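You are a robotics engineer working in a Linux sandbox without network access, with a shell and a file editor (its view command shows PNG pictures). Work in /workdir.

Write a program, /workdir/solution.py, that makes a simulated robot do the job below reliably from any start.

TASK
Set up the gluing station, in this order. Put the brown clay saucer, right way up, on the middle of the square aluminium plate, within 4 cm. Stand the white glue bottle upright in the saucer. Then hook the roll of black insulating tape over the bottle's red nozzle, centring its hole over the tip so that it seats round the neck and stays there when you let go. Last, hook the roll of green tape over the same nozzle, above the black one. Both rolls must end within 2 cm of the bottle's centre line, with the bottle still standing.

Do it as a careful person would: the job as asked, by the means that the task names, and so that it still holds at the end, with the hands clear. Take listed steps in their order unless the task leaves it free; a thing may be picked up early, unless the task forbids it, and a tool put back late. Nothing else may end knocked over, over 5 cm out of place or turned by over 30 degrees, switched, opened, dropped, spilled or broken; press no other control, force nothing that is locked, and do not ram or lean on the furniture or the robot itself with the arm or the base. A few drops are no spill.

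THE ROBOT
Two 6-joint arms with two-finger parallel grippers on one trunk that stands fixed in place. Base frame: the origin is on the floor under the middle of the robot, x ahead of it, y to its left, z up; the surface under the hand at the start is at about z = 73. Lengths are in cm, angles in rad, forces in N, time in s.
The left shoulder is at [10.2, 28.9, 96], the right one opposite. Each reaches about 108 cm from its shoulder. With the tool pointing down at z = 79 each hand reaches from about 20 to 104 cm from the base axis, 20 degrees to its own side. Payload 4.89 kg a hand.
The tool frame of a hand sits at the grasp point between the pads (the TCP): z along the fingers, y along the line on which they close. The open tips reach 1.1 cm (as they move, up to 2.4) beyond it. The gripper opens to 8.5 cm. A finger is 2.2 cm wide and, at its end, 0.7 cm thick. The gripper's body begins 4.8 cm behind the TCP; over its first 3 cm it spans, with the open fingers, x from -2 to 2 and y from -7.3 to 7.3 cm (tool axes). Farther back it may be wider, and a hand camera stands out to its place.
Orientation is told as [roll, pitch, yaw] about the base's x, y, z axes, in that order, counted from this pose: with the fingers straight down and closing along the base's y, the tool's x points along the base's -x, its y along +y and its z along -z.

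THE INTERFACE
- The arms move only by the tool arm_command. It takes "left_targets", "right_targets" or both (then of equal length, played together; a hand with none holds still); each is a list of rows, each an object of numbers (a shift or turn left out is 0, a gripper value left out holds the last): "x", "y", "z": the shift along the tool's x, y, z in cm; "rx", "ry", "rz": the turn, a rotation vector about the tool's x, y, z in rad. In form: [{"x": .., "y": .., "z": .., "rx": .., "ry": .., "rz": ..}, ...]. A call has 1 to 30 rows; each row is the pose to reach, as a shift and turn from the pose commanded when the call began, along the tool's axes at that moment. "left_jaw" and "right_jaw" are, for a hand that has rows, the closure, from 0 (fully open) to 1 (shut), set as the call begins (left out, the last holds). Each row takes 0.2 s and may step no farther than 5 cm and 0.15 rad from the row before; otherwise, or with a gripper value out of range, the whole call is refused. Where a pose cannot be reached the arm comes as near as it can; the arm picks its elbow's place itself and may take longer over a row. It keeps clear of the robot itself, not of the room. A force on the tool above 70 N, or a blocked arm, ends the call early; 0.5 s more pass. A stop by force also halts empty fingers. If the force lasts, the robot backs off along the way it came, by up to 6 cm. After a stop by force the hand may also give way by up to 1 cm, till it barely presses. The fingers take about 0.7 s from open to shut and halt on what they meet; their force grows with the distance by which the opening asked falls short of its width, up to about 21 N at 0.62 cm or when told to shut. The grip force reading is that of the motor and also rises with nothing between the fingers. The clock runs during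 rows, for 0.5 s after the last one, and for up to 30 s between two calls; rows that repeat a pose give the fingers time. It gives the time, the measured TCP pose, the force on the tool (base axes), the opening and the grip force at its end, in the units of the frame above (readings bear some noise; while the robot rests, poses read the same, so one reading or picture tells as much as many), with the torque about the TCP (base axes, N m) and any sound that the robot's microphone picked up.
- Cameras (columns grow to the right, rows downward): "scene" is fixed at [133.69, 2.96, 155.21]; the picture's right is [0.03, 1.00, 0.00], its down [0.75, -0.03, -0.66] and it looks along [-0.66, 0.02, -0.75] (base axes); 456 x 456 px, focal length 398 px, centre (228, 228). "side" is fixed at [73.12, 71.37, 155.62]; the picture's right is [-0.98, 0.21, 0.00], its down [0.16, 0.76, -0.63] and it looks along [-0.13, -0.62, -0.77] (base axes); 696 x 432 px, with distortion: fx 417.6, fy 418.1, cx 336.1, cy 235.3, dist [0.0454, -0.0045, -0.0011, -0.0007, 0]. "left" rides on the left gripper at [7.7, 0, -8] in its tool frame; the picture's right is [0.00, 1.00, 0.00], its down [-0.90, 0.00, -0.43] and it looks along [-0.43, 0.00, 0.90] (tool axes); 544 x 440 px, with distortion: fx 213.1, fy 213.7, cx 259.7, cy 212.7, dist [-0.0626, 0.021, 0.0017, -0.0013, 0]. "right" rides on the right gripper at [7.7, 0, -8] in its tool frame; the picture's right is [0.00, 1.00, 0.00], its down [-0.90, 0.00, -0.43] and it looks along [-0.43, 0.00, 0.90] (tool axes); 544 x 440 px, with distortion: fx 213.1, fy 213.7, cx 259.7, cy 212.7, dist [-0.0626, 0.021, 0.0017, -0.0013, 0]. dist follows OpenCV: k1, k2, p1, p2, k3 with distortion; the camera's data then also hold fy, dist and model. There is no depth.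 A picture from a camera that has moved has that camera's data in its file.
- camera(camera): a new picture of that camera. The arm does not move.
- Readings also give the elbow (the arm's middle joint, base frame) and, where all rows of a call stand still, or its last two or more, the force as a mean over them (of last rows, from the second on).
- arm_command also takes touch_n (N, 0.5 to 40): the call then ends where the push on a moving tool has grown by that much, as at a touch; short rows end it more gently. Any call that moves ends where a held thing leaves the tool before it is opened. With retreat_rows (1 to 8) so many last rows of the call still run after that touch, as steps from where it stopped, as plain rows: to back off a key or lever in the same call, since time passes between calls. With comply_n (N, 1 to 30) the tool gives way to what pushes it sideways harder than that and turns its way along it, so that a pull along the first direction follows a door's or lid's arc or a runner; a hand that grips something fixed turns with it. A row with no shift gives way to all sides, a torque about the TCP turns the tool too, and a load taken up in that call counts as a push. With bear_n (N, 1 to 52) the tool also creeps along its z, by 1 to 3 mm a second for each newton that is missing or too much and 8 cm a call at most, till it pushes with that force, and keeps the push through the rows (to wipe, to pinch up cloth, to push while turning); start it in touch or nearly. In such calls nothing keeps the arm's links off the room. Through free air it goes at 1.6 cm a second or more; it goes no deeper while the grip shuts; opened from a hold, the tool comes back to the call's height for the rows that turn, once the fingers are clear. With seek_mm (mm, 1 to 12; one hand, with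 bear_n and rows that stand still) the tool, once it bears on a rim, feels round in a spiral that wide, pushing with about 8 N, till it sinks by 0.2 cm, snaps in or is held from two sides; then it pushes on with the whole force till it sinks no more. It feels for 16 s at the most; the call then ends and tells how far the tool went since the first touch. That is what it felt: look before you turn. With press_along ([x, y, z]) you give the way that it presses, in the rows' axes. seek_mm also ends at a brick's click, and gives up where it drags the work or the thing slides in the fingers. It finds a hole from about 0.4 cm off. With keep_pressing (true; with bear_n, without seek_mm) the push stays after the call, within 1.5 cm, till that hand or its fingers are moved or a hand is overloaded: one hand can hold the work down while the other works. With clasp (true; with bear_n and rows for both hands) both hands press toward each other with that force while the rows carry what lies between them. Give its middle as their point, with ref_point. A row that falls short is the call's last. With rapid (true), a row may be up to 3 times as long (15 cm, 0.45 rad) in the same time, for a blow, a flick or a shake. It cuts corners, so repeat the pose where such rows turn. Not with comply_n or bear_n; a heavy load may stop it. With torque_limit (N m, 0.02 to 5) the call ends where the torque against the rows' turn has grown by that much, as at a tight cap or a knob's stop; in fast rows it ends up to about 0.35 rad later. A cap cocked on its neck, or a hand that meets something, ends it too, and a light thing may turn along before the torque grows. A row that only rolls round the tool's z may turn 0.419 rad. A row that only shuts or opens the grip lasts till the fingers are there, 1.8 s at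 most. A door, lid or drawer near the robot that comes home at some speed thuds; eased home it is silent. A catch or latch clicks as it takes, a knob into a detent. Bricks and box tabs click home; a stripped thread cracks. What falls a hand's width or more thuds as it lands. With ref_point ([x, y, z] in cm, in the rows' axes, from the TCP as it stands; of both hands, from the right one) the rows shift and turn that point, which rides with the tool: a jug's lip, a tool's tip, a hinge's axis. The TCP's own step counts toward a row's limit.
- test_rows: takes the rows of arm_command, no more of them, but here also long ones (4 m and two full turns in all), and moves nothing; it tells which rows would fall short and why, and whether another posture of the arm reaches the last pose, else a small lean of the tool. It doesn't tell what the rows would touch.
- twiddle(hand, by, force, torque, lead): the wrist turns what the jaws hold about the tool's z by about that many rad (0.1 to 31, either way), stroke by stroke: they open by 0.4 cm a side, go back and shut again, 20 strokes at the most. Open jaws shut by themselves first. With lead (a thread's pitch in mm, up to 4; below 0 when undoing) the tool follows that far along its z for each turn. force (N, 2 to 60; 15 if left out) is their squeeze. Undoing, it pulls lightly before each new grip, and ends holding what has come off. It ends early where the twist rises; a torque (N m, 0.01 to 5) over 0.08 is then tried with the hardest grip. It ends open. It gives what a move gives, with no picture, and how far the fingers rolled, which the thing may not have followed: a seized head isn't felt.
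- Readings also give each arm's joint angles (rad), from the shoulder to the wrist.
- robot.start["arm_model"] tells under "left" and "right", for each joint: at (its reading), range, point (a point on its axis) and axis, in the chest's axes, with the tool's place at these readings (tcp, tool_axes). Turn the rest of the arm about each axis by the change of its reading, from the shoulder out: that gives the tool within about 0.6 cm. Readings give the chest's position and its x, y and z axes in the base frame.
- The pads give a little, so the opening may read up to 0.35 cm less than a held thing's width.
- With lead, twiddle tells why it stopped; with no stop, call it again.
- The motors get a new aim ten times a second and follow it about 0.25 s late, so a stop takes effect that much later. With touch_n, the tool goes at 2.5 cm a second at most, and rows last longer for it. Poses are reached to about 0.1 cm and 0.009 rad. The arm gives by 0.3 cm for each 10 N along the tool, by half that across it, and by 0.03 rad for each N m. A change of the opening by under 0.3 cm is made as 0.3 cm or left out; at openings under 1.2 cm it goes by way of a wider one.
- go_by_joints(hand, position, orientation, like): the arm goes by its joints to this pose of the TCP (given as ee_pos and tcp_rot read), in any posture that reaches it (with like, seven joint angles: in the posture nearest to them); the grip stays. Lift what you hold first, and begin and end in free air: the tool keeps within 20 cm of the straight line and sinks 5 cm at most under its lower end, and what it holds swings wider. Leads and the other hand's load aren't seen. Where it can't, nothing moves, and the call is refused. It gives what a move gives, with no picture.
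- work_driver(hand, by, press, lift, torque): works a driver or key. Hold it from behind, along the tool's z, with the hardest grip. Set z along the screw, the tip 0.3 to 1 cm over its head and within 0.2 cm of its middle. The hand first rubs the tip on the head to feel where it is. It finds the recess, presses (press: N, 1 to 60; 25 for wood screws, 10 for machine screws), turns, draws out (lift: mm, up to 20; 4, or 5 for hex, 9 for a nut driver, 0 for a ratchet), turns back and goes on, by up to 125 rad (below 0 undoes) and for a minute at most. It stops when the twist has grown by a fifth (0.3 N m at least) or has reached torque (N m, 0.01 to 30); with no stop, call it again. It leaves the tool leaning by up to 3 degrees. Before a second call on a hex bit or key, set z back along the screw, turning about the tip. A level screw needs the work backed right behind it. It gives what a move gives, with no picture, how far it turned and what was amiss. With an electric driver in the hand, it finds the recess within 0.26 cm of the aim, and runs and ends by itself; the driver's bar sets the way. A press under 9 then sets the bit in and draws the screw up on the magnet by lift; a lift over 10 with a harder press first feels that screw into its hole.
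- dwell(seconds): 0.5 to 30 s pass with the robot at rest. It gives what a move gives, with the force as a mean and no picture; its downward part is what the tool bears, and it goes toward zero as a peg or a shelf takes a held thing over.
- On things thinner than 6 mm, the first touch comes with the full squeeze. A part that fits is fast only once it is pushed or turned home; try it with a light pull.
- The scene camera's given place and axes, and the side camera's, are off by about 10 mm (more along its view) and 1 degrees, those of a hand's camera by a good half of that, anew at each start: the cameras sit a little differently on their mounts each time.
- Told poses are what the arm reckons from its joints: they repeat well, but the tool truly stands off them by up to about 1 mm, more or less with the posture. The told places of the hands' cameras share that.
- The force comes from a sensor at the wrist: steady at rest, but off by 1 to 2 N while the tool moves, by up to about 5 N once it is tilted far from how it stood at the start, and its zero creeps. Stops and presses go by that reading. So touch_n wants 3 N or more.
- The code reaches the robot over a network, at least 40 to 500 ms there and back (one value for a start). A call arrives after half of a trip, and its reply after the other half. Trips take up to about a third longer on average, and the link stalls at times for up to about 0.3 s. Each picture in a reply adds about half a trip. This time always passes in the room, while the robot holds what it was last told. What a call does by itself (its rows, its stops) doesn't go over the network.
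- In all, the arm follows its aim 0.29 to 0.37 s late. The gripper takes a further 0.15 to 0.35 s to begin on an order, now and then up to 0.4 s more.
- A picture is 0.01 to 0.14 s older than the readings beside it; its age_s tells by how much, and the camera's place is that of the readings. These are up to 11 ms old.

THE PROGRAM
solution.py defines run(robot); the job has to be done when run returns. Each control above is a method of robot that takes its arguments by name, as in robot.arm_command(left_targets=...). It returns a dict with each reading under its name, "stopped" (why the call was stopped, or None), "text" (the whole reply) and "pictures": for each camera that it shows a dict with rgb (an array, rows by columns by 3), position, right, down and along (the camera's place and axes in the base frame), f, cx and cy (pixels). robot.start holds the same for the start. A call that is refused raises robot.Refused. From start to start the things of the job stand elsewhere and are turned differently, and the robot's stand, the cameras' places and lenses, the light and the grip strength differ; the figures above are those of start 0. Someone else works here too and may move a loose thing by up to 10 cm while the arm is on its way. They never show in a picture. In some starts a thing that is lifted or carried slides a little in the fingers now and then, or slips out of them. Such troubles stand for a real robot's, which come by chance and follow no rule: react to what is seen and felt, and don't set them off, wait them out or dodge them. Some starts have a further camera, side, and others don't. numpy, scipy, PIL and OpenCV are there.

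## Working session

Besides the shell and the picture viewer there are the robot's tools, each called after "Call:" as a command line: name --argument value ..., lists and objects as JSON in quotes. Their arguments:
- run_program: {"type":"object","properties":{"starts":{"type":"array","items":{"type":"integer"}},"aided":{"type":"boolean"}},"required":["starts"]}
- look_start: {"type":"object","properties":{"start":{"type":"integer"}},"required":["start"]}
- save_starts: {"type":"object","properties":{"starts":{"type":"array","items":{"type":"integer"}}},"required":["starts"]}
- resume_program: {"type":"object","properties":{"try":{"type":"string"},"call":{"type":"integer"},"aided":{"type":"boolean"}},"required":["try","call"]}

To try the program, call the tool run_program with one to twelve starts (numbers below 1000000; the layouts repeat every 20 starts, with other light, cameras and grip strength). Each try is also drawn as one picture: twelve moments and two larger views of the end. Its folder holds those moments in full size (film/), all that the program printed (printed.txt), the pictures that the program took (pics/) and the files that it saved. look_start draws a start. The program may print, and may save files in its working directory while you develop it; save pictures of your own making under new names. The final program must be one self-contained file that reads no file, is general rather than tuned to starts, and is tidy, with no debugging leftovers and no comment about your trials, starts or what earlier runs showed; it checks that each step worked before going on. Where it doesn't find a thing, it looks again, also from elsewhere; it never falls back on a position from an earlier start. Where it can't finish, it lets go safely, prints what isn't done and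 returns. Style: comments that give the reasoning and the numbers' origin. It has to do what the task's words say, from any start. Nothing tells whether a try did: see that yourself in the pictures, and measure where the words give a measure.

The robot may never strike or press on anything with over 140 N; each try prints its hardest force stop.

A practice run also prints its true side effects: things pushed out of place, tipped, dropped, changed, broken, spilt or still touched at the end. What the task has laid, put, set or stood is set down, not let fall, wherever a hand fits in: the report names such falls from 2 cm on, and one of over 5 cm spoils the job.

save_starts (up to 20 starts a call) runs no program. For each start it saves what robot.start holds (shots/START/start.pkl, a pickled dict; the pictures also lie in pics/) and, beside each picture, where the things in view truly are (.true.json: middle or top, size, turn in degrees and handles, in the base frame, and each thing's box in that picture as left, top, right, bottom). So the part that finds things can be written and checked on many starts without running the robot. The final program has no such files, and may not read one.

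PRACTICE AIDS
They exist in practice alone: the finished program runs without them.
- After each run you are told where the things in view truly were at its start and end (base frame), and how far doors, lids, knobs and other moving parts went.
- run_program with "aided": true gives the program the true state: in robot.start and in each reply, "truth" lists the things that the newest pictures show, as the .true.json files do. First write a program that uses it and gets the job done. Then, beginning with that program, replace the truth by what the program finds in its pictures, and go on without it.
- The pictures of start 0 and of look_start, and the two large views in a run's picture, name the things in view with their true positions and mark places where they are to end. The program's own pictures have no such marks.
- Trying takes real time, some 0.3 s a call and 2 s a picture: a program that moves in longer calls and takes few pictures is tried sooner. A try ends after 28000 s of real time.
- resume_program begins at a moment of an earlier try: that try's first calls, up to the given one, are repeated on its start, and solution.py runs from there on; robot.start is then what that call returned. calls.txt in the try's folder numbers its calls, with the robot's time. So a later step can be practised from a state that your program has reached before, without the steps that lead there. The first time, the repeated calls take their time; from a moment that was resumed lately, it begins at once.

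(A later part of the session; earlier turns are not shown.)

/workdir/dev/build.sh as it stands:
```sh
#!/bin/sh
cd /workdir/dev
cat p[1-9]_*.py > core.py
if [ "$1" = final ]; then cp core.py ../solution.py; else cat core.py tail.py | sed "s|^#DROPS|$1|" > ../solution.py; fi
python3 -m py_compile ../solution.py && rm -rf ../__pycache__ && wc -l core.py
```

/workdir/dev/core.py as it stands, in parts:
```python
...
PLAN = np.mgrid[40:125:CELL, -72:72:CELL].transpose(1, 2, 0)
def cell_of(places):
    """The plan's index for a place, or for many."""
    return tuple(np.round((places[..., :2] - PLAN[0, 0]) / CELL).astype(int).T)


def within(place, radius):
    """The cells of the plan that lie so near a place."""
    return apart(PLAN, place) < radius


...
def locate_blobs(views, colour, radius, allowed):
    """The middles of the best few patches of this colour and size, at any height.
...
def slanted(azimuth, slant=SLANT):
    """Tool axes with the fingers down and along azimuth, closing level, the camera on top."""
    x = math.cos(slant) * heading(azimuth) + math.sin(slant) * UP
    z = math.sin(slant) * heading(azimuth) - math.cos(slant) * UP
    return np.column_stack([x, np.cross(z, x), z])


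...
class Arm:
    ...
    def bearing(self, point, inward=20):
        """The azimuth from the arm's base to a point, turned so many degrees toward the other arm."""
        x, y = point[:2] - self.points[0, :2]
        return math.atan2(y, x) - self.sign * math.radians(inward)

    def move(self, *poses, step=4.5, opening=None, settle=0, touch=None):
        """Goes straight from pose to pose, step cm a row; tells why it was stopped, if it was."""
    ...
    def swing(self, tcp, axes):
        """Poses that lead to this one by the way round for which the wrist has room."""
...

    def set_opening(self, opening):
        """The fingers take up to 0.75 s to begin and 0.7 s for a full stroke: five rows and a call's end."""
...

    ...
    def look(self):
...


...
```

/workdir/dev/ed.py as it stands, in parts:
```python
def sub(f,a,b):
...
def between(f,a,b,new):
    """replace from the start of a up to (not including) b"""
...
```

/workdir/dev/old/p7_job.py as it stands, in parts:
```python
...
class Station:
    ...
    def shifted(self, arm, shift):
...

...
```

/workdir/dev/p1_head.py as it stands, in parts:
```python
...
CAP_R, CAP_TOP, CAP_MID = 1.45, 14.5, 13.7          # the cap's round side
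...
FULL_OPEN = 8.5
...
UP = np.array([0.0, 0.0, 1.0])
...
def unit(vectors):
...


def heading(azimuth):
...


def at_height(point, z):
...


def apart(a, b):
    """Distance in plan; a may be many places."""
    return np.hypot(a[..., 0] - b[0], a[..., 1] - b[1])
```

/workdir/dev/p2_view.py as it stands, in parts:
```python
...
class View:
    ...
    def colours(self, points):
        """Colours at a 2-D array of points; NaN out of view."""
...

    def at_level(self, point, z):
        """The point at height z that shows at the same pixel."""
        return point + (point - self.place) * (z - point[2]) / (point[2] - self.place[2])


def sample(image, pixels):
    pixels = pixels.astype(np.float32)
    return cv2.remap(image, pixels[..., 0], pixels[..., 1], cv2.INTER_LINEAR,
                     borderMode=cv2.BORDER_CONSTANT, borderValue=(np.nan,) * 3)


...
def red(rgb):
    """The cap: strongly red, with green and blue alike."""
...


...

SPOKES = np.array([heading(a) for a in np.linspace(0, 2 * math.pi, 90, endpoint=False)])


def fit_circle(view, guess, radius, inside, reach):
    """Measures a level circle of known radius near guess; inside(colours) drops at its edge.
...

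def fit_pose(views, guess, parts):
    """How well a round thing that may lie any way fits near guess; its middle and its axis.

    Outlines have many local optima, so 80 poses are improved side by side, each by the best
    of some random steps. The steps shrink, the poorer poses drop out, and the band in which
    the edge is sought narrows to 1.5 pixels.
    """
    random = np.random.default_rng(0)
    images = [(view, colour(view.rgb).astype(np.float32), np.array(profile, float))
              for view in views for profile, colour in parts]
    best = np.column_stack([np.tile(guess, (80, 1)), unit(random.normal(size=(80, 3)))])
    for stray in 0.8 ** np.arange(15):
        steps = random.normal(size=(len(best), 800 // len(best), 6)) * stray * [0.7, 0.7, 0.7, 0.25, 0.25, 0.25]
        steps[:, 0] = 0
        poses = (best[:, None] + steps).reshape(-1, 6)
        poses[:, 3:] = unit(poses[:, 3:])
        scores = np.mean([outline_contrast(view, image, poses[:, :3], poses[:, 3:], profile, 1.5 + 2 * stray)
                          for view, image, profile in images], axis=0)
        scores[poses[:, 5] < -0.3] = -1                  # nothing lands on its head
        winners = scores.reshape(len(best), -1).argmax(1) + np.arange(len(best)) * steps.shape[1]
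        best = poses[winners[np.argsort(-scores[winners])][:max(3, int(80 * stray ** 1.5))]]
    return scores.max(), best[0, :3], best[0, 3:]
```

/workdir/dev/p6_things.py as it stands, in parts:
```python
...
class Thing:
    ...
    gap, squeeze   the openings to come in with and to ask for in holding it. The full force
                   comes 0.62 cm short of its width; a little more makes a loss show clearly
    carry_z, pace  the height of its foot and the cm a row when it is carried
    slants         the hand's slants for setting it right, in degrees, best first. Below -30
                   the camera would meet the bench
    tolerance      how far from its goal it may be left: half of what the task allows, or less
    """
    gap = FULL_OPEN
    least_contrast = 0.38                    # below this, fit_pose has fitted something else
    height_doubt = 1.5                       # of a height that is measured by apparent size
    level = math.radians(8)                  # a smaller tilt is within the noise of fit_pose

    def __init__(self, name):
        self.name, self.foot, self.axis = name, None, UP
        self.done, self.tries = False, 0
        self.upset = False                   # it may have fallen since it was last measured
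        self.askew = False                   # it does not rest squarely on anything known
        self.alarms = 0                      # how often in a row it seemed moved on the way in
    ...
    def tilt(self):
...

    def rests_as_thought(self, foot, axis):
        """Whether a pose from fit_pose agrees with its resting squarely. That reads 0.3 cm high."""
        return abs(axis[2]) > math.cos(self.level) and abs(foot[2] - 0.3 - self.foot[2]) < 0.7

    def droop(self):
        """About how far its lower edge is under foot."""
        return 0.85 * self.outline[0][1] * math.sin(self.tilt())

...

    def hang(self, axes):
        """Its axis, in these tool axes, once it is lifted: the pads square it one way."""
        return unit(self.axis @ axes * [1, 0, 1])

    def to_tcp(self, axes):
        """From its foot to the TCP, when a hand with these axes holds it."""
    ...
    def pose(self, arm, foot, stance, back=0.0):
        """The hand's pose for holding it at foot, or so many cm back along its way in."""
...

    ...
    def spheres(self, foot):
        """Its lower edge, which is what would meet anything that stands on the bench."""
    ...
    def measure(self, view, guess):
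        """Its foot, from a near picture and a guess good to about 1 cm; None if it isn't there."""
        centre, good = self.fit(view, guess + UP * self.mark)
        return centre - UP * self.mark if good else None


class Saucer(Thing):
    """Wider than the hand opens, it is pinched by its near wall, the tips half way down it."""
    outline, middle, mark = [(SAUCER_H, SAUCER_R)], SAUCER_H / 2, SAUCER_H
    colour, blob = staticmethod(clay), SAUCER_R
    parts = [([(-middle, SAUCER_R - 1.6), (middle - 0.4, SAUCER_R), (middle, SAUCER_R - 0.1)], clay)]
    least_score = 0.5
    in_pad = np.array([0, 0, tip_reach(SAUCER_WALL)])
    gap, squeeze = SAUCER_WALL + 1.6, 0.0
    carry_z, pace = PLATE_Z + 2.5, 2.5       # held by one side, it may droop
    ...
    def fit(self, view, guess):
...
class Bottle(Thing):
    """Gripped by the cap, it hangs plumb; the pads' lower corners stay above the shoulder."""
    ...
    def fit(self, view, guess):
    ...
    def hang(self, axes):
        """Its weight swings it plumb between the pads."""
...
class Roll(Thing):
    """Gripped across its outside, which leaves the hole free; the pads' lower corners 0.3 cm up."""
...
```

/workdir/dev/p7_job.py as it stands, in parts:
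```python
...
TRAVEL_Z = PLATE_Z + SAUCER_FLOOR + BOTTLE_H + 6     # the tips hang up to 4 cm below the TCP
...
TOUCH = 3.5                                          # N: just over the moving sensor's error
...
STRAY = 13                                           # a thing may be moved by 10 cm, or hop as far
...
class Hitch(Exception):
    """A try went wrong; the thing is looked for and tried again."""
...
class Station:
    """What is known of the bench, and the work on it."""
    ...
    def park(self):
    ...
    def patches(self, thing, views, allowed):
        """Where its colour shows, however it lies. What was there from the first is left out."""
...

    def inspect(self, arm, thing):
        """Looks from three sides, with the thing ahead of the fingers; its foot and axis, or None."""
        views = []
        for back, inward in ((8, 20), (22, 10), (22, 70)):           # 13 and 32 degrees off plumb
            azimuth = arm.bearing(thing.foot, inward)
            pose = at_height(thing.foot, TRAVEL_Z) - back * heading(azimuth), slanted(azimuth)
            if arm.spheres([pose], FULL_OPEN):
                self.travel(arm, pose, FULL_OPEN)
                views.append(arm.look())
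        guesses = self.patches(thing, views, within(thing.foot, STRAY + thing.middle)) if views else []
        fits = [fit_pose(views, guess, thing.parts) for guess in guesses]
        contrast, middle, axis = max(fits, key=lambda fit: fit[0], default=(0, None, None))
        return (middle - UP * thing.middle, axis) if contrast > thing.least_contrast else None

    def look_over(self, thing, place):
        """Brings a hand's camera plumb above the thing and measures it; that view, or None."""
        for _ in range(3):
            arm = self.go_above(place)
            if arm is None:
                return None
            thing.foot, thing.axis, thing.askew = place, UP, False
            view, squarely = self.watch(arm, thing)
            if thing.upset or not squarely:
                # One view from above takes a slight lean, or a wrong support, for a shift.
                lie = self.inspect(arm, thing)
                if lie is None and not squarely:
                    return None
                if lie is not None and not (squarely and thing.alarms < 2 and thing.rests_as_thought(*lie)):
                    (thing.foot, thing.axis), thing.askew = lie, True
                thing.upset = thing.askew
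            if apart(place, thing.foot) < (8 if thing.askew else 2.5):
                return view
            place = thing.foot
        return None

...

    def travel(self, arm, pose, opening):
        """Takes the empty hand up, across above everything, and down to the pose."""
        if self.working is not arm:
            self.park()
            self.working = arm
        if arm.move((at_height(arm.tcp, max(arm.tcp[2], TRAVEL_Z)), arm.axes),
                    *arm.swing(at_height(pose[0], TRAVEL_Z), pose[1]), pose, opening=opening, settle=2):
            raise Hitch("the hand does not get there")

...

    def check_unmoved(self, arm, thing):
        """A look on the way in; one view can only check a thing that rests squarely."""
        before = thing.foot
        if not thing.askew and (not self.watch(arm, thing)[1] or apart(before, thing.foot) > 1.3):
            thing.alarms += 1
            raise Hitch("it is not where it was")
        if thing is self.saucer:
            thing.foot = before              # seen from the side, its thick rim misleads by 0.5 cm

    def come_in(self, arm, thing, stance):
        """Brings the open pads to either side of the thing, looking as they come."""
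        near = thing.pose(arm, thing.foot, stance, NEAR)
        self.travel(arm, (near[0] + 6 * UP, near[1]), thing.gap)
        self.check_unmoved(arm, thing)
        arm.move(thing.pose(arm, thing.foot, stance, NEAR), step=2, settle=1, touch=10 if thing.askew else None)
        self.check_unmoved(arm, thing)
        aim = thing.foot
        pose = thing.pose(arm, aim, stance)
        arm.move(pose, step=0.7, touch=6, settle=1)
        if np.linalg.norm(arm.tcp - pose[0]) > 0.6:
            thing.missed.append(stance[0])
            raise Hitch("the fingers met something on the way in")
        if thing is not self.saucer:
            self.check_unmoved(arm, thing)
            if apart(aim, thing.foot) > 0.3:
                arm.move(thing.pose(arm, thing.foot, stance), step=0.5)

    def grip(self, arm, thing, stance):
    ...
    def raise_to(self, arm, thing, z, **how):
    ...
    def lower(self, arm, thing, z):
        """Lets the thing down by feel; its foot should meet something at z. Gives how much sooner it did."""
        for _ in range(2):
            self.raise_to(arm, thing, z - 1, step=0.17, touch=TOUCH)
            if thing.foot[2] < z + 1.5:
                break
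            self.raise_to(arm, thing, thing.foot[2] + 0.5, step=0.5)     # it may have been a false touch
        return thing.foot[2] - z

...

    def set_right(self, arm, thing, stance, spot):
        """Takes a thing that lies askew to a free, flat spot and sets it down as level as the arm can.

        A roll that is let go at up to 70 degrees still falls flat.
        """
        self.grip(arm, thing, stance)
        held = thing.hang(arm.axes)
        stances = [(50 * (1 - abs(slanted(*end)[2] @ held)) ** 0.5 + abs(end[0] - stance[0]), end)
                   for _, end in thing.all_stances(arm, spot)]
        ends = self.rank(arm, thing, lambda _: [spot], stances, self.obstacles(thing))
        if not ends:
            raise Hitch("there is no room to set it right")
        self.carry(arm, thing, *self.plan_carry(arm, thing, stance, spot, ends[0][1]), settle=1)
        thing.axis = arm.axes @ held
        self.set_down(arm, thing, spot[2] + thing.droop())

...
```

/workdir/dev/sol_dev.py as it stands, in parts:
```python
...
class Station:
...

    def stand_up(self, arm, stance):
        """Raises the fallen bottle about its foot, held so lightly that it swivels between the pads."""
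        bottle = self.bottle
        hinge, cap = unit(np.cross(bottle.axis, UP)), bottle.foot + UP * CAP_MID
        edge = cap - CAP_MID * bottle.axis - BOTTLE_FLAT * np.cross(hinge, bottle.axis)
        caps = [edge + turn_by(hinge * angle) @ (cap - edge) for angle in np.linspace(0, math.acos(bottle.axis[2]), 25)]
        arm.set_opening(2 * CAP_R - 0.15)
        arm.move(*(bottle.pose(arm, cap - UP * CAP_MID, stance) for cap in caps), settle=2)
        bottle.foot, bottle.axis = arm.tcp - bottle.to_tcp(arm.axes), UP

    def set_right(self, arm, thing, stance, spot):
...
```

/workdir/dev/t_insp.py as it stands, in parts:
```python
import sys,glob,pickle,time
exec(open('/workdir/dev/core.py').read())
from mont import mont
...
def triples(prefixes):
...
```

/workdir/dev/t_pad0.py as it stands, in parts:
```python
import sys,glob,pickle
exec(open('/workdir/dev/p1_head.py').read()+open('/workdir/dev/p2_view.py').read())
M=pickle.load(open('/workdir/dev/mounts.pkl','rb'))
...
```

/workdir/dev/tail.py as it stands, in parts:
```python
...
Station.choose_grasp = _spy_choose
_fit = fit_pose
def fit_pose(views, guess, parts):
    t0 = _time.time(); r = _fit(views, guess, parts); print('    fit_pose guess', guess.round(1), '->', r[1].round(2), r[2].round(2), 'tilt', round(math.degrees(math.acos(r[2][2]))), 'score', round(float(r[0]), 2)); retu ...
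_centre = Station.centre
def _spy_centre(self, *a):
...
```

```bash
cd /workdir/dev; cat > /tmp/e3.py <<'EOF'
import sys; sys.path.insert(0,'/workdir/dev')
from ed import *
P7='/workdir/dev/p7_job.py'; P6='/workdir/dev/p6_things.py'; P2='/workdir/dev/p2_view.py'
sub(P2,"def fit_pose(views, guess, parts):","def fit_pose(views, guess, parts, can_rest):")
sub(P2,"        scores[poses[:, 5] < -0.3] = -1                  # nothing lands on its head\n","        scores[~can_rest(np.degrees(np.arccos(poses[:, 5])))] -= 0.5\n")
sub(P2,'''def sample(image, pixels):''','''    def around(self, point, radii):
        """Colours on circles about a point, square to the sight."""
        sight = unit(point - self.place)
        right = unit(np.cross(self.axes[:, 1], sight))
        return self.colours(point + radii[:, None, None] * (SPOKES[:, :2] @ [right, np.cross(sight, right)]))


def sample(image, pixels):''')
sub(P2,"point[2] - self.place[2])\n\n\n    def around","point[2] - self.place[2])\n\n    def around")
sub(P2,'''SPOKES = np.array([heading(a) for a in np.linspace(0, 2 * math.pi, 90, endpoint=False)])


''','')
sub('/workdir/dev/p1_head.py','''    return np.hypot(a[..., 0] - b[0], a[..., 1] - b[1])
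''','''    return np.hypot(a[..., 0] - b[0], a[..., 1] - b[1])


SPOKES = np.array([heading(a) for a in np.linspace(0, 2 * math.pi, 90, endpoint=False)])
''')
between(P6,"    def rests_as_thought(self","    def droop(self)",'''    def rests_as_thought(self, foot, axis):
        """Whether a pose from fit_lying agrees with its resting squarely at its foot."""
        return abs(axis[2]) > math.cos(self.level) and abs(foot[2] - self.foot[2]) < 0.7

''')
sub(P6,'''        return centre - UP * self.mark if good else None
''','''        return centre - UP * self.mark if good else None

    def can_rest(self, tilt):
        """Nothing lands on its head, and a roll is the same either way up."""
        return tilt < 108

    def fit_lying(self, views, guess):
        """How well it fits near guess in several views, lying any way; its foot and its axis."""
        contrast, middle, axis = fit_pose(views, guess, self.parts, self.can_rest)
        return contrast, middle - UP * (self.middle + 0.35), axis      # blur makes it seem that much nearer
''')
sub(P6,'''    def hang(self, axes):
        """Its weight swings it plumb between the pads."""
        return UP @ axes
''','''    def can_rest(self, tilt):
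        """It stands, or it lies."""
        return (tilt < 25) | (np.abs(tilt - 90) < 18)

    def fit_lying(self, views, guess):
        """Parts of the red label fit as well as the cap does, but they have more red round them."""
        contrast, foot, axis = super().fit_lying(views, guess)
        around = [red(view.around(foot + UP * CAP_MID, np.arange(2.6, 4.6, 0.3))) for view in views]
        return contrast - 4 * np.nan_to_num(around).mean(), foot, axis

    def to_tcp(self, axes):
        """Lying, its height is known less well, and there is room to grip it deeper."""
        return super().to_tcp(axes) - 0.6 * UP * math.sin(self.tilt())
''')
sub(P6,'''    def hang(self, axes):
        """Its axis, in these tool axes, once it is lifted: the pads square it one way."""
        return unit(self.axis @ axes * [1, 0, 1])

''','')
sub(P6,"    least_contrast = 0.38                    # below this, fit_pose has fitted something else\n","")
between(P7,"    def inspect(self","    def look_over(self",'''    def inspect(self, arm, thing):
        """Looks from three sides, with the thing ahead of the fingers; its foot and axis, or None."""
        views = []
        for back, inward in ((8, 20), (22, 10), (22, 70)):           # 13 and 32 degrees off plumb
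            azimuth = arm.bearing(thing.foot, inward)
            self.travel(arm, (at_height(thing.foot, TRAVEL_Z) - back * heading(azimuth), slanted(azimuth)))
            views.append(arm.look())
        guesses = self.patches(thing, views, within(thing.foot, STRAY + thing.middle))
        fits = [thing.fit_lying(views, guess) for guess in guesses]
        contrast, *lie = max(fits, key=lambda fit: fit[0], default=[0])
        return lie if contrast > 0.38 else None                      # half of a clean outline's

''')
between(P7,"    def travel(self","    def check_unmoved(self",'''    def travel(self, arm, pose, opening=FULL_OPEN):
        """Takes the empty hand up, across above everything, and down to the pose; tells if it got there."""
        if not arm.spheres([pose], opening):
            return False
        if self.working is not arm:
            self.park()
            self.working = arm
        return not arm.move((at_height(arm.tcp, max(arm.tcp[2], TRAVEL_Z)), arm.axes),
                            *arm.swing(at_height(pose[0], TRAVEL_Z), pose[1]), pose, opening=opening, settle=2)

    def go_above(self, place):
        """Puts the nearer hand's camera plumb above a place; gives that arm, None if none gets there."""
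        arms = sorted(self.arms, key=lambda arm: apart(arm.points[0], place) - 20 * (arm is self.working))
        for arm, inward in itertools.product(arms, (20, 10, 40)):
            if self.travel(arm, (at_height(place, TRAVEL_Z), slanted(arm.bearing(place, inward)))):
                return arm
        return None

''')
sub(P7,'''        self.travel(arm, (near[0] + 6 * UP, near[1]), thing.gap)
''','''        if not self.travel(arm, (near[0] + 6 * UP, near[1]), thing.gap):
            thing.missed.append(stance[0])
            raise Hitch("the hand does not get there")
''')
sub(P7,"self.raise_to(arm, thing, z - 1, step=0.17, touch=TOUCH)","self.raise_to(arm, thing, z - 1.5, step=0.17, touch=TOUCH)")
sub(P7,'''    def set_right(self''','''    def stand_up(self, arm, stance):
        """Lifts the fallen bottle by its cap, held so lightly that it swings plumb between the pads."""
        bottle = self.bottle
        arm.set_opening(arm.opening - 0.15)                  # a quarter of the full force
        arm.move(arm.shifted(UP * (bottle.carry_z - bottle.foot[2])), step=0.8, settle=3)
        bottle.axis = UP
        bottle.foot = arm.tcp - bottle.to_tcp(arm.axes)
        self.grip(arm, bottle, stance)

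    def set_right(self''')
sub(P7,'''        held = thing.hang(arm.axes)
''','''        if thing is self.bottle and thing.tilt() > thing.level:
            self.stand_up(arm, stance)
        held = unit(thing.axis @ arm.axes * [1, 0, 1])       # the pads have squared it one way
''')
T='/workdir/dev/tail.py'
between(T,"_fit = fit_pose","_centre = Station.centre",'''_insp = Station.inspect
def _spy_insp(self, arm, thing):
    r = _insp(self, arm, thing); print('    inspect', thing.name, r and ((r[0] + UP * thing.middle).round(2), r[1].round(2), round(math.degrees(math.acos(r[1][2]))))); return r
Station.inspect = _spy_insp
''')
EOF
python3 /tmp/e3.py && ./build.sh final && cat > t_fit.py <<'EOF'
from t_insp import *
TH={'saucer':Saucer('s'),'glue':Bottle('b'),'black':Roll('k',black,dark,.25),'green':Roll('g',green,green,.12)}
seen=set()
for d,n,name,views,t,D,P,place in triples(sys.argv[1:]):
    key=(d,name,tuple(np.round(place[:2]/6)),t and tuple(np.round(t['centre'])))
    if key in seen: continue
    seen.add(key)
    th=TH[name]
    free=np.ones(PLAN.shape[:2],bool); free[cell_of(D['clutter'])]=False
    G=locate_blobs(views,th.colour,th.blob,ndimage.minimum_filter(free,3)&within(place,13+th.middle))
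    F=[th.fit_lying(views,g) for g in G]
    if not F: print(d,n,name,'none'); continue
    k=int(np.argmax([f[0] for f in F])); sc,m,ax=F[k]; m=m+UP*th.middle
    half={'glue':8.75-CAP_MID}.get(name,0)
    print(d[-2:],n,name,np.array([f[0] for f in F]),'tilt',round(math.degrees(math.acos(ax[2]))),t and t['tilt'],'err',t and (m+half*ax-t['centre']).round(1))
EOF
python3 t_fit.py 013 | sed 's/  */ /g'
```

```text
1389 core.py
40 33 saucer [1. 1. 0.31 0.44 0.55] tilt 2 0 err [ 0. 0.1 -0.4]
40 54 saucer [1. 0.56 0.27 0.47 0.45] tilt 1 0 err [ 0.1 0. -0.7]
40 93 glue [0.74 0.74 0.74 0.74 0.74] tilt 2 0 err [ 0.1 -0.1 0.2]
40 116 glue [0.73 0.74 0.74 0.17 0.74] tilt 2 0 err [ 0.1 -0.2 0.2]
40 160 black [0.6 0.27 0.27 0.26 0.2 ] tilt 3 180 err [-0. 0. -0.2]
40 168 black [0.28 0.57 0.28 0.35 0.22] tilt 4 180 err [ 0. 0.1 -0.2]
40 212 green [0.7 0.27 0.5 0.48 0.63] tilt 10 0 err [-0.1 0. -0.1]
40 237 green [0.66 0.6 0.61 0.3 0.32] tilt 4 180 err [-0.1 -0. -0. ]
40 245 green [0.68 0.58 0.68 0.68 0.68] tilt 11 180 err [-0.1 0.1 -0.1]
41 35 saucer [1. 0.99 0.27 0.56 0.35] tilt 1 0 err [ 0.1 -0.2 -0.2]
41 74 glue [ 0.44 0.65 -0.03 0.65 0.43] tilt 98 90 err [ 0.2 -0.2 1.3]
41 89 glue [0.46 0.66 0.24 0.36 0.66] tilt 97 90 err [ 0.1 -0.1 1.4]
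41 123 glue [0.43 0.66 0.09 0.66 0.2 ] tilt 97 90 err [ 0.3 -0. 1.3]
41 155 glue [0.48 0.65 0.08 0.65 0.48] tilt 99 90 err [ 0.2 -0. 1.5]
41 170 glue [0.48 0.67 0.09 0.48 0.67] tilt 97 90 err [ 0.2 -0.2 1.3]
41 187 glue [0.45 0.66 0.07 0.47 0.41] tilt 96 90 err [ 0.3 -0.1 1.2]
46 34 saucer [0.99 0.99 0.33 0.38 0.38] tilt 2 0 err [ 0.1 -0.2 -0.4]
46 75 glue [0.54 0.66 0.32 0.66 0.54] tilt 99 90 err [ 0.4 -0.1 1.1]
46 90 glue [0.52 0.65 0.51 0.38 0.65] tilt 96 90 err [ 0.4 -0.1 0.9]
46 105 glue [0.51 0.65 0.51 0.51 0.65] tilt 98 90 err [0.3 0.2 1.1]
46 120 glue [0.52 0.65 0.38 0.65 0.48] tilt 95 90 err [ 0.5 -0.1 0.7]
46 137 glue [0.52 0.54 0.68 0.5 0.68] tilt 14 90 err [ 5.7 -1. -7. ]
47 35 saucer [1. 0.75 0.26 0.44 0.39] tilt 1 0 err [ 0.2 0.1 -0.4]
47 76 glue [0.48 0.64 0.64 0.48 0.33] tilt 83 90 err [ 1.1 -0.4 -1.1]
47 91 glue [0.48 0.65 0.65 0.47 0.42] tilt 78 90 err [ 1.2 -0.4 -1.8]
47 106 glue [0.49 0.66 0.66 0.41 0.35] tilt 99 90 err [0.2 0.6 1. ]
47 121 glue [0.48 0.65 0.65 0.44 0.48] tilt 99 90 err [0.2 0.2 1.1]
47 136 glue [0.47 0.65 0.41 0.65 0.37] tilt 100 90 err [0.5 0.2 1. ]
47 166 glue [0.49 0.66 0.4 0.66 0.35] tilt 98 90 err [0.5 0.3 0.8]
47 181 glue [0.49 0.65 0.3 0.65 0.49] tilt 100 90 err [0.5 0.4 1. ]
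49 29 saucer [1. 0.48 0.28 0.44 0.46] tilt 1 0 err [ 0. -0.2 -0.6]
49 50 saucer [1. 0.55 0.27 0.32 0.38] tilt 2 0 err [-0.1 -0.2 -0.5]
49 91 glue [0.78 0.32 0.48 0.26 0.56] tilt 86 90 err [-0.3 -0. -0.7]
49 99 glue [0.79 0.43 0.49 0.79 0.47] tilt 95 90 err [-0. 0.2 0.2]
49 117 glue [0.68 0.61 0.69 0.6 0.62] tilt 108 102 err [-0.6 -0.1 0.3]
49 125 glue [0.76 0.63 0.63 0.64 0.75] tilt 90 102 err [-0.2 -0.7 -1.5]
49 143 glue [0.76 0.62 0.62 0.77 0.77] tilt 87 90 err [-0.4 -0.6 -0.2]
49 161 glue [0.78 0.61 0.61 0.77 0.78] tilt 88 90 err [-0.3 -0.5 -0.1]
49 197 glue [0.77 0.61 0.61 0.77 0.77] tilt 87 90 err [-0.4 -0.5 -0.2]
49 205 glue [0.8 0.61 0.8 0.8 0.63] tilt 90 90 err [-0.1 -0.3 -0.3]
49 223 glue [0.77 0.77 0.77 0.57 0.58] tilt 81 90 err [-0.3 -0.6 -1. ]
49 241 glue [0.73 0.73 0.6 0.61 0.72] tilt 83 90 err [-0.3 -0.5 -0.6]
55 37 saucer [1. 0.53 0.26 0.53 0.51] tilt 2 0 err [ 0.1 -0.2 -0. ]
55 82 glue [0.78 0.78 0.78 0.78 0.78] tilt 86 90 err [0. 0. 0.1]
55 90 glue [0.78 0.78 0.78 0.78 0.78] tilt 93 90 err [ 0. -0.2 0.6]
55 106 glue [0.75 0.74 0.76 0.75 0.76] tilt 91 90 err [0.3 0.4 0.7]
55 114 glue [0.75 0.81 0.59 0.77 0.81] tilt 104 90 err [-0.9 0.7 5.5]
```

```bash
cd /workdir/dev; sed -i 's/(self.middle + 0.35), axis      # blur/(self.middle + 0.2), axis       # blur/' p6_things.py; ./build.sh "DROPS = {('glu','way'):[(0.3,0.9,0.6)], ('bla','hook'):[(0.4,0.8)], ('gre','hook'):[(0.3,0.8)]}"
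```

```text
1389 core.py
```

Call:
run_program --starts '[41,46,47,49,55,43]' --aided true

```text
start 41: the program ran to its end; ended at 568 s after 267 calls; force stops 0; side effects: black tape tipped; picture: runs/014_start41/film.png
truly, at the start (base frame, cm): clay saucer middle [70.0, 3.6, 74.2], turned -40.0 degrees; aluminium base plate top [94.1, 0.4, 74.3], turned 0.0 degrees; glue bottle middle [83.7, 22.0, 81.7], turned -121.0 degrees; plant saucer top [70.0, 3.6, 73.5], turned -40.0 degrees; insulating tape middle [80.1, 37.6, 73.9], turned 14.0 degrees; insulating tape middle [94.1, -42.0, 73.9], turned 174.0 degrees; adapter flange middle [64.1, -21.6, 74.0], turned 0.0 degrees; force sensor middle [70.1, -15.4, 75.5], turned 10.0 degrees; thumb nut middle [68.9, -22.6, 73.5], turned 0.0 degrees
truly, at the end (base frame, cm): clay saucer middle [94.7, -0.4, 75.5], turned -56.0 degrees; aluminium base plate top [94.1, 0.4, 74.3], turned 0.0 degrees; glue bottle middle [94.7, -0.5, 83.5], turned -140.0 degrees; plant saucer top [94.7, -0.4, 74.8], turned -56.0 degrees; insulating tape middle [94.7, -0.5, 87.8], turned 7.0 degrees; insulating tape middle [94.1, -42.0, 73.9], turned 174.0 degrees; short wooden stick middle [77.5, -39.7, 73.3], turned to 0.0 degrees (shut 0.0, open 100.0); short wooden stick middle [80.8, -44.8, 73.3], turned to 0.0 degrees (shut 0.0, open 100.0); adapter flange middle [64.1, -21.6, 74.0], turned 0.0 degrees; short wooden stick middle [84.0, -49.8, 73.3], turned -57.0 degrees; thumb nut middle [68.9, -22.6, 73.5], turned 0.0 degrees; short wooden stick middle [87.3, -54.8, 73.3], turned to -0.0 degrees (shut 0.0, open 100.0); force sensor middle [70.1, -15.4, 75.5], turned 10.0 degrees
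truly, parts that move: short wooden stick turns from 0 (shut) to 100 (open) degrees: 0 at the start, 0 to 0 on the way, 0 at the end; short wooden stick turns from 0 (shut) to 100 (open) degrees: 0 at the start, 0 to 0 on the way, 0 at the end; short wooden stick turns from 0 (shut) to 100 (open) degrees: -0 at the start, -0 to -0 on the way, -0 at the end; short wooden stick turns from 0 (shut) to 100 (open) degrees: -0 at the start, -0 to -0 on the way, -0 at the end; sensor case lid turns from 0 (shut) to 105 (open) degrees: -0 at the start, -0 to -0 on the way, -0 at the end
FORCED ('glu', 'way') 10 / 14 [84.62, 13.36, 90.86]
The glue bottle: it slipped out of the fingers.
FORCED ('bla', 'hook') 9 / 13 [93.97, 0.27, 96.66]
The black roll: it slipped out of the fingers.
Stopped, as the black roll defeats every try. Not in place: black roll, green roll

start 46: the program ran to its end; ended at 777 s after 337 calls; force stops 0; side effects: black tape tipped; black tape on the floor; black tape was dropped, not set down; picture: runs/014_start46/film.png
truly, at the start (base frame, cm): clay saucer middle [62.6, -5.0, 74.2], turned 3.0 degrees; aluminium base plate top [84.1, -4.6, 74.3], turned 0.0 degrees; glue bottle middle [59.5, 37.6, 81.7], turned -63.0 degrees; plant saucer top [62.6, -5.0, 73.5], turned 3.0 degrees; insulating tape middle [76.4, 40.4, 73.9], turned -122.0 degrees; insulating tape middle [83.0, -37.3, 73.9], turned 31.0 degrees; force sensor middle [60.1, -20.4, 75.5], turned 10.0 degrees; adapter flange middle [54.1, -26.6, 74.0], turned 0.0 degrees; thumb nut middle [58.9, -27.6, 73.5], turned 0.0 degrees
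truly, at the end (base frame, cm): clay saucer middle [84.1, -5.0, 75.5], turned 8.0 degrees; aluminium base plate top [84.1, -4.6, 74.3], turned 0.0 degrees; glue bottle middle [84.2, -5.1, 83.5], turned -87.0 degrees; plant saucer top [84.1, -5.0, 74.8], turned 8.0 degrees; insulating tape middle [15.1, 128.9, 0.9], turned -169.0 degrees; insulating tape middle [83.0, -37.3, 73.9], turned 31.0 degrees; short wooden stick middle [67.5, -44.7, 73.3], turned to 0.0 degrees (shut 0.0, open 100.0); short wooden stick middle [70.8, -49.8, 73.3], turned to 0.0 degrees (shut 0.0, open 100.0); short wooden stick middle [74.0, -54.8, 73.3], turned -57.0 degrees; thumb nut middle [58.9, -27.6, 73.5], turned 0.0 degrees; adapter flange middle [54.1, -26.6, 74.0], turned 0.0 degrees; short wooden stick middle [77.3, -59.8, 73.3], turned to -0.0 degrees (shut 0.0, open 100.0); force sensor middle [60.1, -20.4, 75.5], turned 10.0 degrees; short wooden stick middle [80.5, -64.9, 73.3], turned to -0.0 degrees (shut 0.0, open 100.0); long wooden stick middle [88.5, -77.8, 92.6], turned to -0.0 degrees (shut 0.0, open 100.0)
truly, parts that move: sensor case lid turns from 0 (shut) to 105 (open) degrees: -0 at the start, -0 to -0 on the way, -0 at the end; short wooden stick turns from 0 (shut) to 100 (open) degrees: 0 at the start, 0 to 0 on the way, 0 at the end; short wooden stick turns from 0 (shut) to 100 (open) degrees: 0 at the start, 0 to 0 on the way, 0 at the end; short wooden stick turns from 0 (shut) to 100 (open) degrees: -0 at the start, -0 to -0 on the way, -0 at the end; short wooden stick turns from 0 (shut) to 100 (open) degrees: -0 at the start, -0 to -0 on the way, -0 at the end; short wooden stick turns from 0 (shut) to 100 (open) degrees: 0 at the start, 0 to 0 on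 the way, 0 at the end; vice handle turns from 0 (shut) to 4368 (open) degrees: 708.4 at the start, 708.4 to 708.4 on the way, 708.4 at the end; vice jaw slides from 0 (shut) to 36 (open) mm: 5.9 at the start, 5.9 to 5.9 on the way, 5.9 at the end
FORCED ('glu', 'way') 15 / 28 [67.32, 21.61, 90.93]
The glue bottle: it slipped out of the fingers.
The glue bottle: the grasp did not take.
The glue bottle: it slipped out of the fingers.
The glue bottle: it slipped out of the fingers.
The black roll: it slipped out of the fingers.
The black roll: it slipped out of the fingers.
FORCED ('bla', 'hook') 9 / 13 [83.88, -4.8, 96.96]
The black roll: it slipped out of the fingers.
Stopped, as the black roll is not to be found. Not in place: black roll, green roll

start 47: the program ran to its end; ended at 526 s after 254 calls; force stops 0; side effects: spare insulating tape was dropped, not set down; black tape was dropped, not set down; picture: runs/014_start47/film.png
truly, at the start (base frame, cm): clay saucer middle [66.2, 26.2, 74.2], turned 7.0 degrees; aluminium base plate top [89.1, -4.6, 74.3], turned 0.0 degrees; glue bottle middle [94.0, 42.7, 81.7], turned -65.0 degrees; plant saucer top [66.2, 26.2, 73.5], turned 7.0 degrees; insulating tape middle [73.5, 41.2, 73.9], turned -44.0 degrees; insulating tape middle [68.2, -8.0, 73.9], turned -37.0 degrees; force sensor middle [65.1, -20.4, 75.5], turned 10.0 degrees
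truly, at the end (base frame, cm): clay saucer middle [88.8, -4.7, 75.5], turned -9.0 degrees; aluminium base plate top [89.1, -4.6, 74.3], turned 0.0 degrees; glue bottle middle [88.8, -4.8, 83.5], turned -89.0 degrees; plant saucer top [88.8, -4.7, 74.8], turned -9.0 degrees; insulating tape middle [88.9, -4.8, 87.8], turned -102.0 degrees; insulating tape middle [88.8, -4.9, 89.7], turned -74.0 degrees; short wooden stick middle [72.5, -44.7, 73.3], turned to 0.0 degrees (shut 0.0, open 100.0); short wooden stick middle [75.8, -49.8, 73.3], turned to 0.0 degrees (shut 0.0, open 100.0); adapter flange middle [59.1, -26.6, 74.0], turned 0.0 degrees; thumb nut middle [63.9, -27.6, 73.5], turned 0.0 degrees; short wooden stick middle [79.0, -54.8, 73.3], turned -57.0 degrees; force sensor middle [65.1, -20.4, 75.5], turned 10.0 degrees; short wooden stick middle [82.3, -59.8, 73.3], turned to -0.0 degrees (shut 0.0, open 100.0)
truly, parts that move: sensor case lid turns from 0 (shut) to 105 (open) degrees: -0 at the start, -0 to -0 on the way, -0 at the end; short wooden stick turns from 0 (shut) to 100 (open) degrees: 0 at the start, 0 to 0 on the way, 0 at the end; short wooden stick turns from 0 (shut) to 100 (open) degrees: 0 at the start, 0 to 0 on the way, 0 at the end; short wooden stick turns from 0 (shut) to 100 (open) degrees: 0 at the start, 0 to 0 on the way, 0 at the end; short wooden stick turns from 0 (shut) to 100 (open) degrees: -0 at the start, -0 to -0 on the way, -0 at the end; short wooden stick turns from 0 (shut) to 100 (open) degrees: -0 at the start, -0 to -0 on the way, -0 at the end; vice handle turns from 0 (shut) to 4368 (open) degrees: 708.4 at the start, 708.4 to 708.4 on the way, 708.4 at the end; vice jaw slides from 0 (shut) to 36 (open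) mm: 5.9 at the start, 5.9 to 5.9 on the way, 5.9 at the end
FORCED ('glu', 'way') 16 / 30 [86.73, 24.28, 90.87]
The glue bottle: it slipped out of the fingers.
The glue bottle: the grasp did not take.
The glue bottle: the grasp did not take.
FORCED ('bla', 'hook') 7 / 13 [86.84, -2.55, 96.48]
The black roll: it slipped out of the fingers.
FORCED ('gre', 'hook') 8 / 13 [88.69, -4.24, 96.41]
The green roll: it slipped out of the fingers.
The gluing station is set up.

start 49: the program ran to its end; ended at 460 s after 236 calls; force stops 0; side effects: black tape was dropped, not set down; spare insulating tape was dropped, not set down; picture: runs/014_start49/film.png
truly, at the start (base frame, cm): clay saucer middle [63.2, 10.3, 74.2], turned -42.0 degrees; aluminium base plate top [89.1, 0.4, 74.3], turned 0.0 degrees; glue bottle middle [75.9, 37.3, 81.7], turned 98.0 degrees; plant saucer top [63.2, 10.3, 73.5], turned -42.0 degrees; insulating tape middle [69.6, 54.5, 73.9], turned 143.0 degrees; insulating tape middle [76.3, -23.2, 73.9], turned -75.0 degrees; force sensor middle [65.1, -15.4, 75.5], turned 10.0 degrees; adapter flange middle [59.1, -21.6, 74.0], turned 0.0 degrees
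truly, at the end (base frame, cm): clay saucer middle [89.0, 0.8, 75.5], turned -65.0 degrees; aluminium base plate top [89.1, 0.4, 74.3], turned 0.0 degrees; glue bottle middle [88.9, 0.9, 83.5], turned 92.0 degrees; plant saucer top [89.0, 0.8, 74.8], turned -65.0 degrees; insulating tape middle [88.9, 0.9, 87.8], turned 133.0 degrees; insulating tape middle [89.0, 0.9, 89.7], turned -112.0 degrees; short wooden stick middle [72.5, -39.7, 73.3], turned to 0.0 degrees (shut 0.0, open 100.0); short wooden stick middle [75.8, -44.8, 73.3], turned to 0.0 degrees (shut 0.0, open 100.0); short wooden stick middle [79.0, -49.8, 73.3], turned -57.0 degrees; adapter flange middle [59.1, -21.6, 74.0], turned 0.0 degrees; thumb nut middle [63.9, -22.6, 73.5], turned 0.0 degrees; short wooden stick middle [82.3, -54.8, 73.3], turned to -0.0 degrees (shut 0.0, open 100.0); force sensor middle [65.1, -15.4, 75.5], turned 10.0 degrees; long wooden stick middle [93.5, -72.8, 98.2], turned to -0.0 degrees (shut 0.0, open 100.0); short wooden stick middle [85.5, -59.9, 73.3], turned to -0.0 degrees (shut 0.0, open 100.0); long wooden stick middle [93.5, -72.8, 92.6], turned to -0.0 degrees (shut 0.0, open 100.0)
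truly, parts that move: sensor case lid turns from 0 (shut) to 105 (open) degrees: -0 at the start, -0 to -0 on the way, -0 at the end; short wooden stick turns from 0 (shut) to 100 (open) degrees: 0 at the start, 0 to 0 on the way, 0 at the end; short wooden stick turns from 0 (shut) to 100 (open) degrees: 0 at the start, 0 to 0 on the way, 0 at the end; short wooden stick turns from 0 (shut) to 100 (open) degrees: -0 at the start, -0 to -0 on the way, -0 at the end; short wooden stick turns from 0 (shut) to 100 (open) degrees: -0 at the start, -0 to -0 on the way, -0 at the end; vice handle turns from 0 (shut) to 4368 (open) degrees: 708.4 at the start, 708.4 to 708.4 on the way, 708.4 at the end; long wooden stick turns from 0 (shut) to 100 (open) degrees: -0 at the start, -0 to -0 on the way, -0 at the end; long wooden stick turns from 0 (shut) to 100 (open) degrees: -0 at the start, -0 to -0 on the way, -0 at the end
The saucer: it is not where it was.
FORCED ('glu', 'way') 9 / 24 [76.49, 29.37, 90.92]
The glue bottle: it slipped out of the fingers.
FORCED ('bla', 'hook') 9 / 13 [88.54, 1.26, 96.41]
The black roll: it slipped out of the fingers.
FORCED ('gre', 'hook') 5 / 12 [85.23, -3.16, 96.53]
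The green roll: it slipped out of the fingers.
The gluing station is set up.

start 55: the program ran to its end; ended at 607 s after 277 calls; force stops 0; side effects: black tape tipped; black tape was dropped, not set down; spare insulating tape was dropped, not set down; picture: runs/014_start55/film.png
truly, at the start (base frame, cm): clay saucer middle [69.5, 15.1, 74.2], turned 91.0 degrees; aluminium base plate top [94.1, 0.4, 74.3], turned 0.0 degrees; glue bottle middle [67.1, 27.9, 81.7], turned -68.0 degrees; plant saucer top [69.5, 15.1, 73.5], turned 91.0 degrees; insulating tape middle [66.0, 46.6, 73.9], turned 69.0 degrees; insulating tape middle [76.9, -29.6, 73.9], turned -113.0 degrees; force sensor middle [70.1, -15.4, 75.5], turned 10.0 degrees; adapter flange middle [64.1, -21.6, 74.0], turned 0.0 degrees; thumb nut middle [68.9, -22.6, 73.5], turned 0.0 degrees
truly, at the end (base frame, cm): clay saucer middle [94.1, -0.3, 75.5], turned 95.0 degrees; aluminium base plate top [94.1, 0.4, 74.3], turned 0.0 degrees; glue bottle middle [94.5, -0.5, 83.5], turned -58.0 degrees; plant saucer top [94.1, -0.3, 74.8], turned 95.0 degrees; insulating tape middle [94.5, -0.5, 87.8], turned -22.0 degrees; insulating tape middle [94.6, -0.5, 89.7], turned -89.0 degrees; short wooden stick middle [77.5, -39.7, 73.3], turned to 0.0 degrees (shut 0.0, open 100.0); short wooden stick middle [80.8, -44.8, 73.3], turned to 0.0 degrees (shut 0.0, open 100.0); adapter flange middle [64.1, -21.6, 74.0], turned 0.0 degrees; short wooden stick middle [84.0, -49.8, 73.3], turned -57.0 degrees; thumb nut middle [68.9, -22.6, 73.5], turned 0.0 degrees; short wooden stick middle [87.3, -54.8, 73.3], turned to -0.0 degrees (shut 0.0, open 100.0); force sensor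 middle [70.1, -15.4, 75.5], turned 10.0 degrees
truly, parts that move: short wooden stick turns from 0 (shut) to 100 (open) degrees: 0 at the start, 0 to 0 on the way, 0 at the end; short wooden stick turns from 0 (shut) to 100 (open) degrees: 0 at the start, 0 to 0 on the way, 0 at the end; short wooden stick turns from 0 (shut) to 100 (open) degrees: -0 at the start, -0 to -0 on the way, -0 at the end; short wooden stick turns from 0 (shut) to 100 (open) degrees: -0 at the start, -0 to -0 on the way, -0 at the end; sensor case lid turns from 0 (shut) to 105 (open) degrees: -0 at the start, -0 to -0 on the way, -0 at the end; vice handle turns from 0 (shut) to 4368 (open) degrees: 708.4 at the start, 708.4 to 708.4 on the way, 708.4 at the end; short wooden stick turns from 0 (shut) to 100 (open) degrees: 0 at the start, 0 to 0 on the way, 0 at the end
FORCED ('glu', 'way') 7 / 22 [70.41, 23.96, 90.81]
The glue bottle: it slipped out of the fingers.
The black roll: it slipped out of the fingers.
FORCED ('bla', 'hook') 10 / 13 [94.11, -0.18, 96.6]
The black roll: it slipped out of the fingers.
The black roll: it slipped out of the fingers.
FORCED ('gre', 'hook') 6 / 13 [90.66, -4.58, 96.66]
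The green roll: it slipped out of the fingers.
The green roll: it slipped out of the fingers.
The gluing station is set up.

start 43: the program ran to its end; ended at 621 s after 304 calls; force stops 0; side effects: black tape on the floor; black tape was dropped, not set down; picture: runs/014_start43/film.png
truly, at the start (base frame, cm): clay saucer middle [65.5, 11.6, 74.2], turned 38.0 degrees; aluminium base plate top [94.1, 5.4, 74.3], turned 0.0 degrees; glue bottle middle [84.9, 35.3, 81.7], turned -70.0 degrees; plant saucer top [65.5, 11.6, 73.5], turned 38.0 degrees; insulating tape middle [77.7, 44.8, 73.9], turned 44.0 degrees; insulating tape middle [65.5, -34.1, 73.9], turned -17.0 degrees; adapter flange middle [64.1, -16.6, 74.0], turned 0.0 degrees; force sensor middle [70.1, -10.4, 75.5], turned 10.0 degrees; thumb nut middle [68.9, -17.6, 73.5], turned 0.0 degrees
truly, at the end (base frame, cm): clay saucer middle [93.7, 5.8, 75.5], turned 9.0 degrees; aluminium base plate top [94.1, 5.4, 74.3], turned 0.0 degrees; glue bottle middle [93.6, 5.7, 83.5], turned -87.0 degrees; plant saucer top [93.7, 5.8, 74.8], turned 9.0 degrees; insulating tape middle [65.5, -34.1, 73.9], turned -17.0 degrees; short wooden stick middle [77.5, -34.7, 73.3], turned to 0.0 degrees (shut 0.0, open 100.0); short wooden stick middle [80.8, -39.8, 73.3], turned to 0.0 degrees (shut 0.0, open 100.0); short wooden stick middle [84.0, -44.8, 73.3], turned -57.0 degrees; short wooden stick middle [87.3, -49.8, 73.3], turned to -0.0 degrees (shut 0.0, open 100.0); adapter flange middle [64.1, -16.6, 74.0], turned 0.0 degrees; thumb nut middle [68.9, -17.6, 73.5], turned 0.0 degrees; long wooden stick middle [98.5, -67.8, 103.8], turned 0.0 degrees; long wooden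 stick middle [98.5, -67.8, 98.2], turned to -0.0 degrees (shut 0.0, open 100.0)
truly, parts that move: short wooden stick turns from 0 (shut) to 100 (open) degrees: 0 at the start, 0 to 0 on the way, 0 at the end; short wooden stick turns from 0 (shut) to 100 (open) degrees: 0 at the start, 0 to 0 on the way, 0 at the end; short wooden stick turns from 0 (shut) to 100 (open) degrees: -0 at the start, -0 to -0 on the way, -0 at the end; short wooden stick turns from 0 (shut) to 100 (open) degrees: -0 at the start, -0 to -0 on the way, -0 at the end; long wooden stick turns from 0 (shut) to 100 (open) degrees: -0 at the start, -0 to -0 on the way, -0 at the end; short wooden stick turns from 0 (shut) to 100 (open) degrees: 0 at the start, 0 to 0 on the way, 0 at the end; sensor case lid turns from 0 (shut) to 105 (open) degrees: -0 at the start, -0 to -0 on the way, -0 at the end; vice handle turns from 0 (shut) to 4368 (open) degrees: 708.4 at the start, 708.4 to 708.4 on the way, 708.4 at the end
FORCED ('glu', 'way') 15 / 20 [84.07, 32.32, 90.81]
The glue bottle: it slipped out of the fingers.
The glue bottle: the hand does not get there.
The glue bottle: the hand does not get there.
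The glue bottle: it slipped out of the fingers.
The glue bottle: the grasp did not take.
FORCED ('bla', 'hook') 9 / 13 [93.06, 5.78, 96.53]
The black roll: it slipped out of the fingers.
Stopped, as the black roll is not to be found. Not in place: black roll, green roll
```

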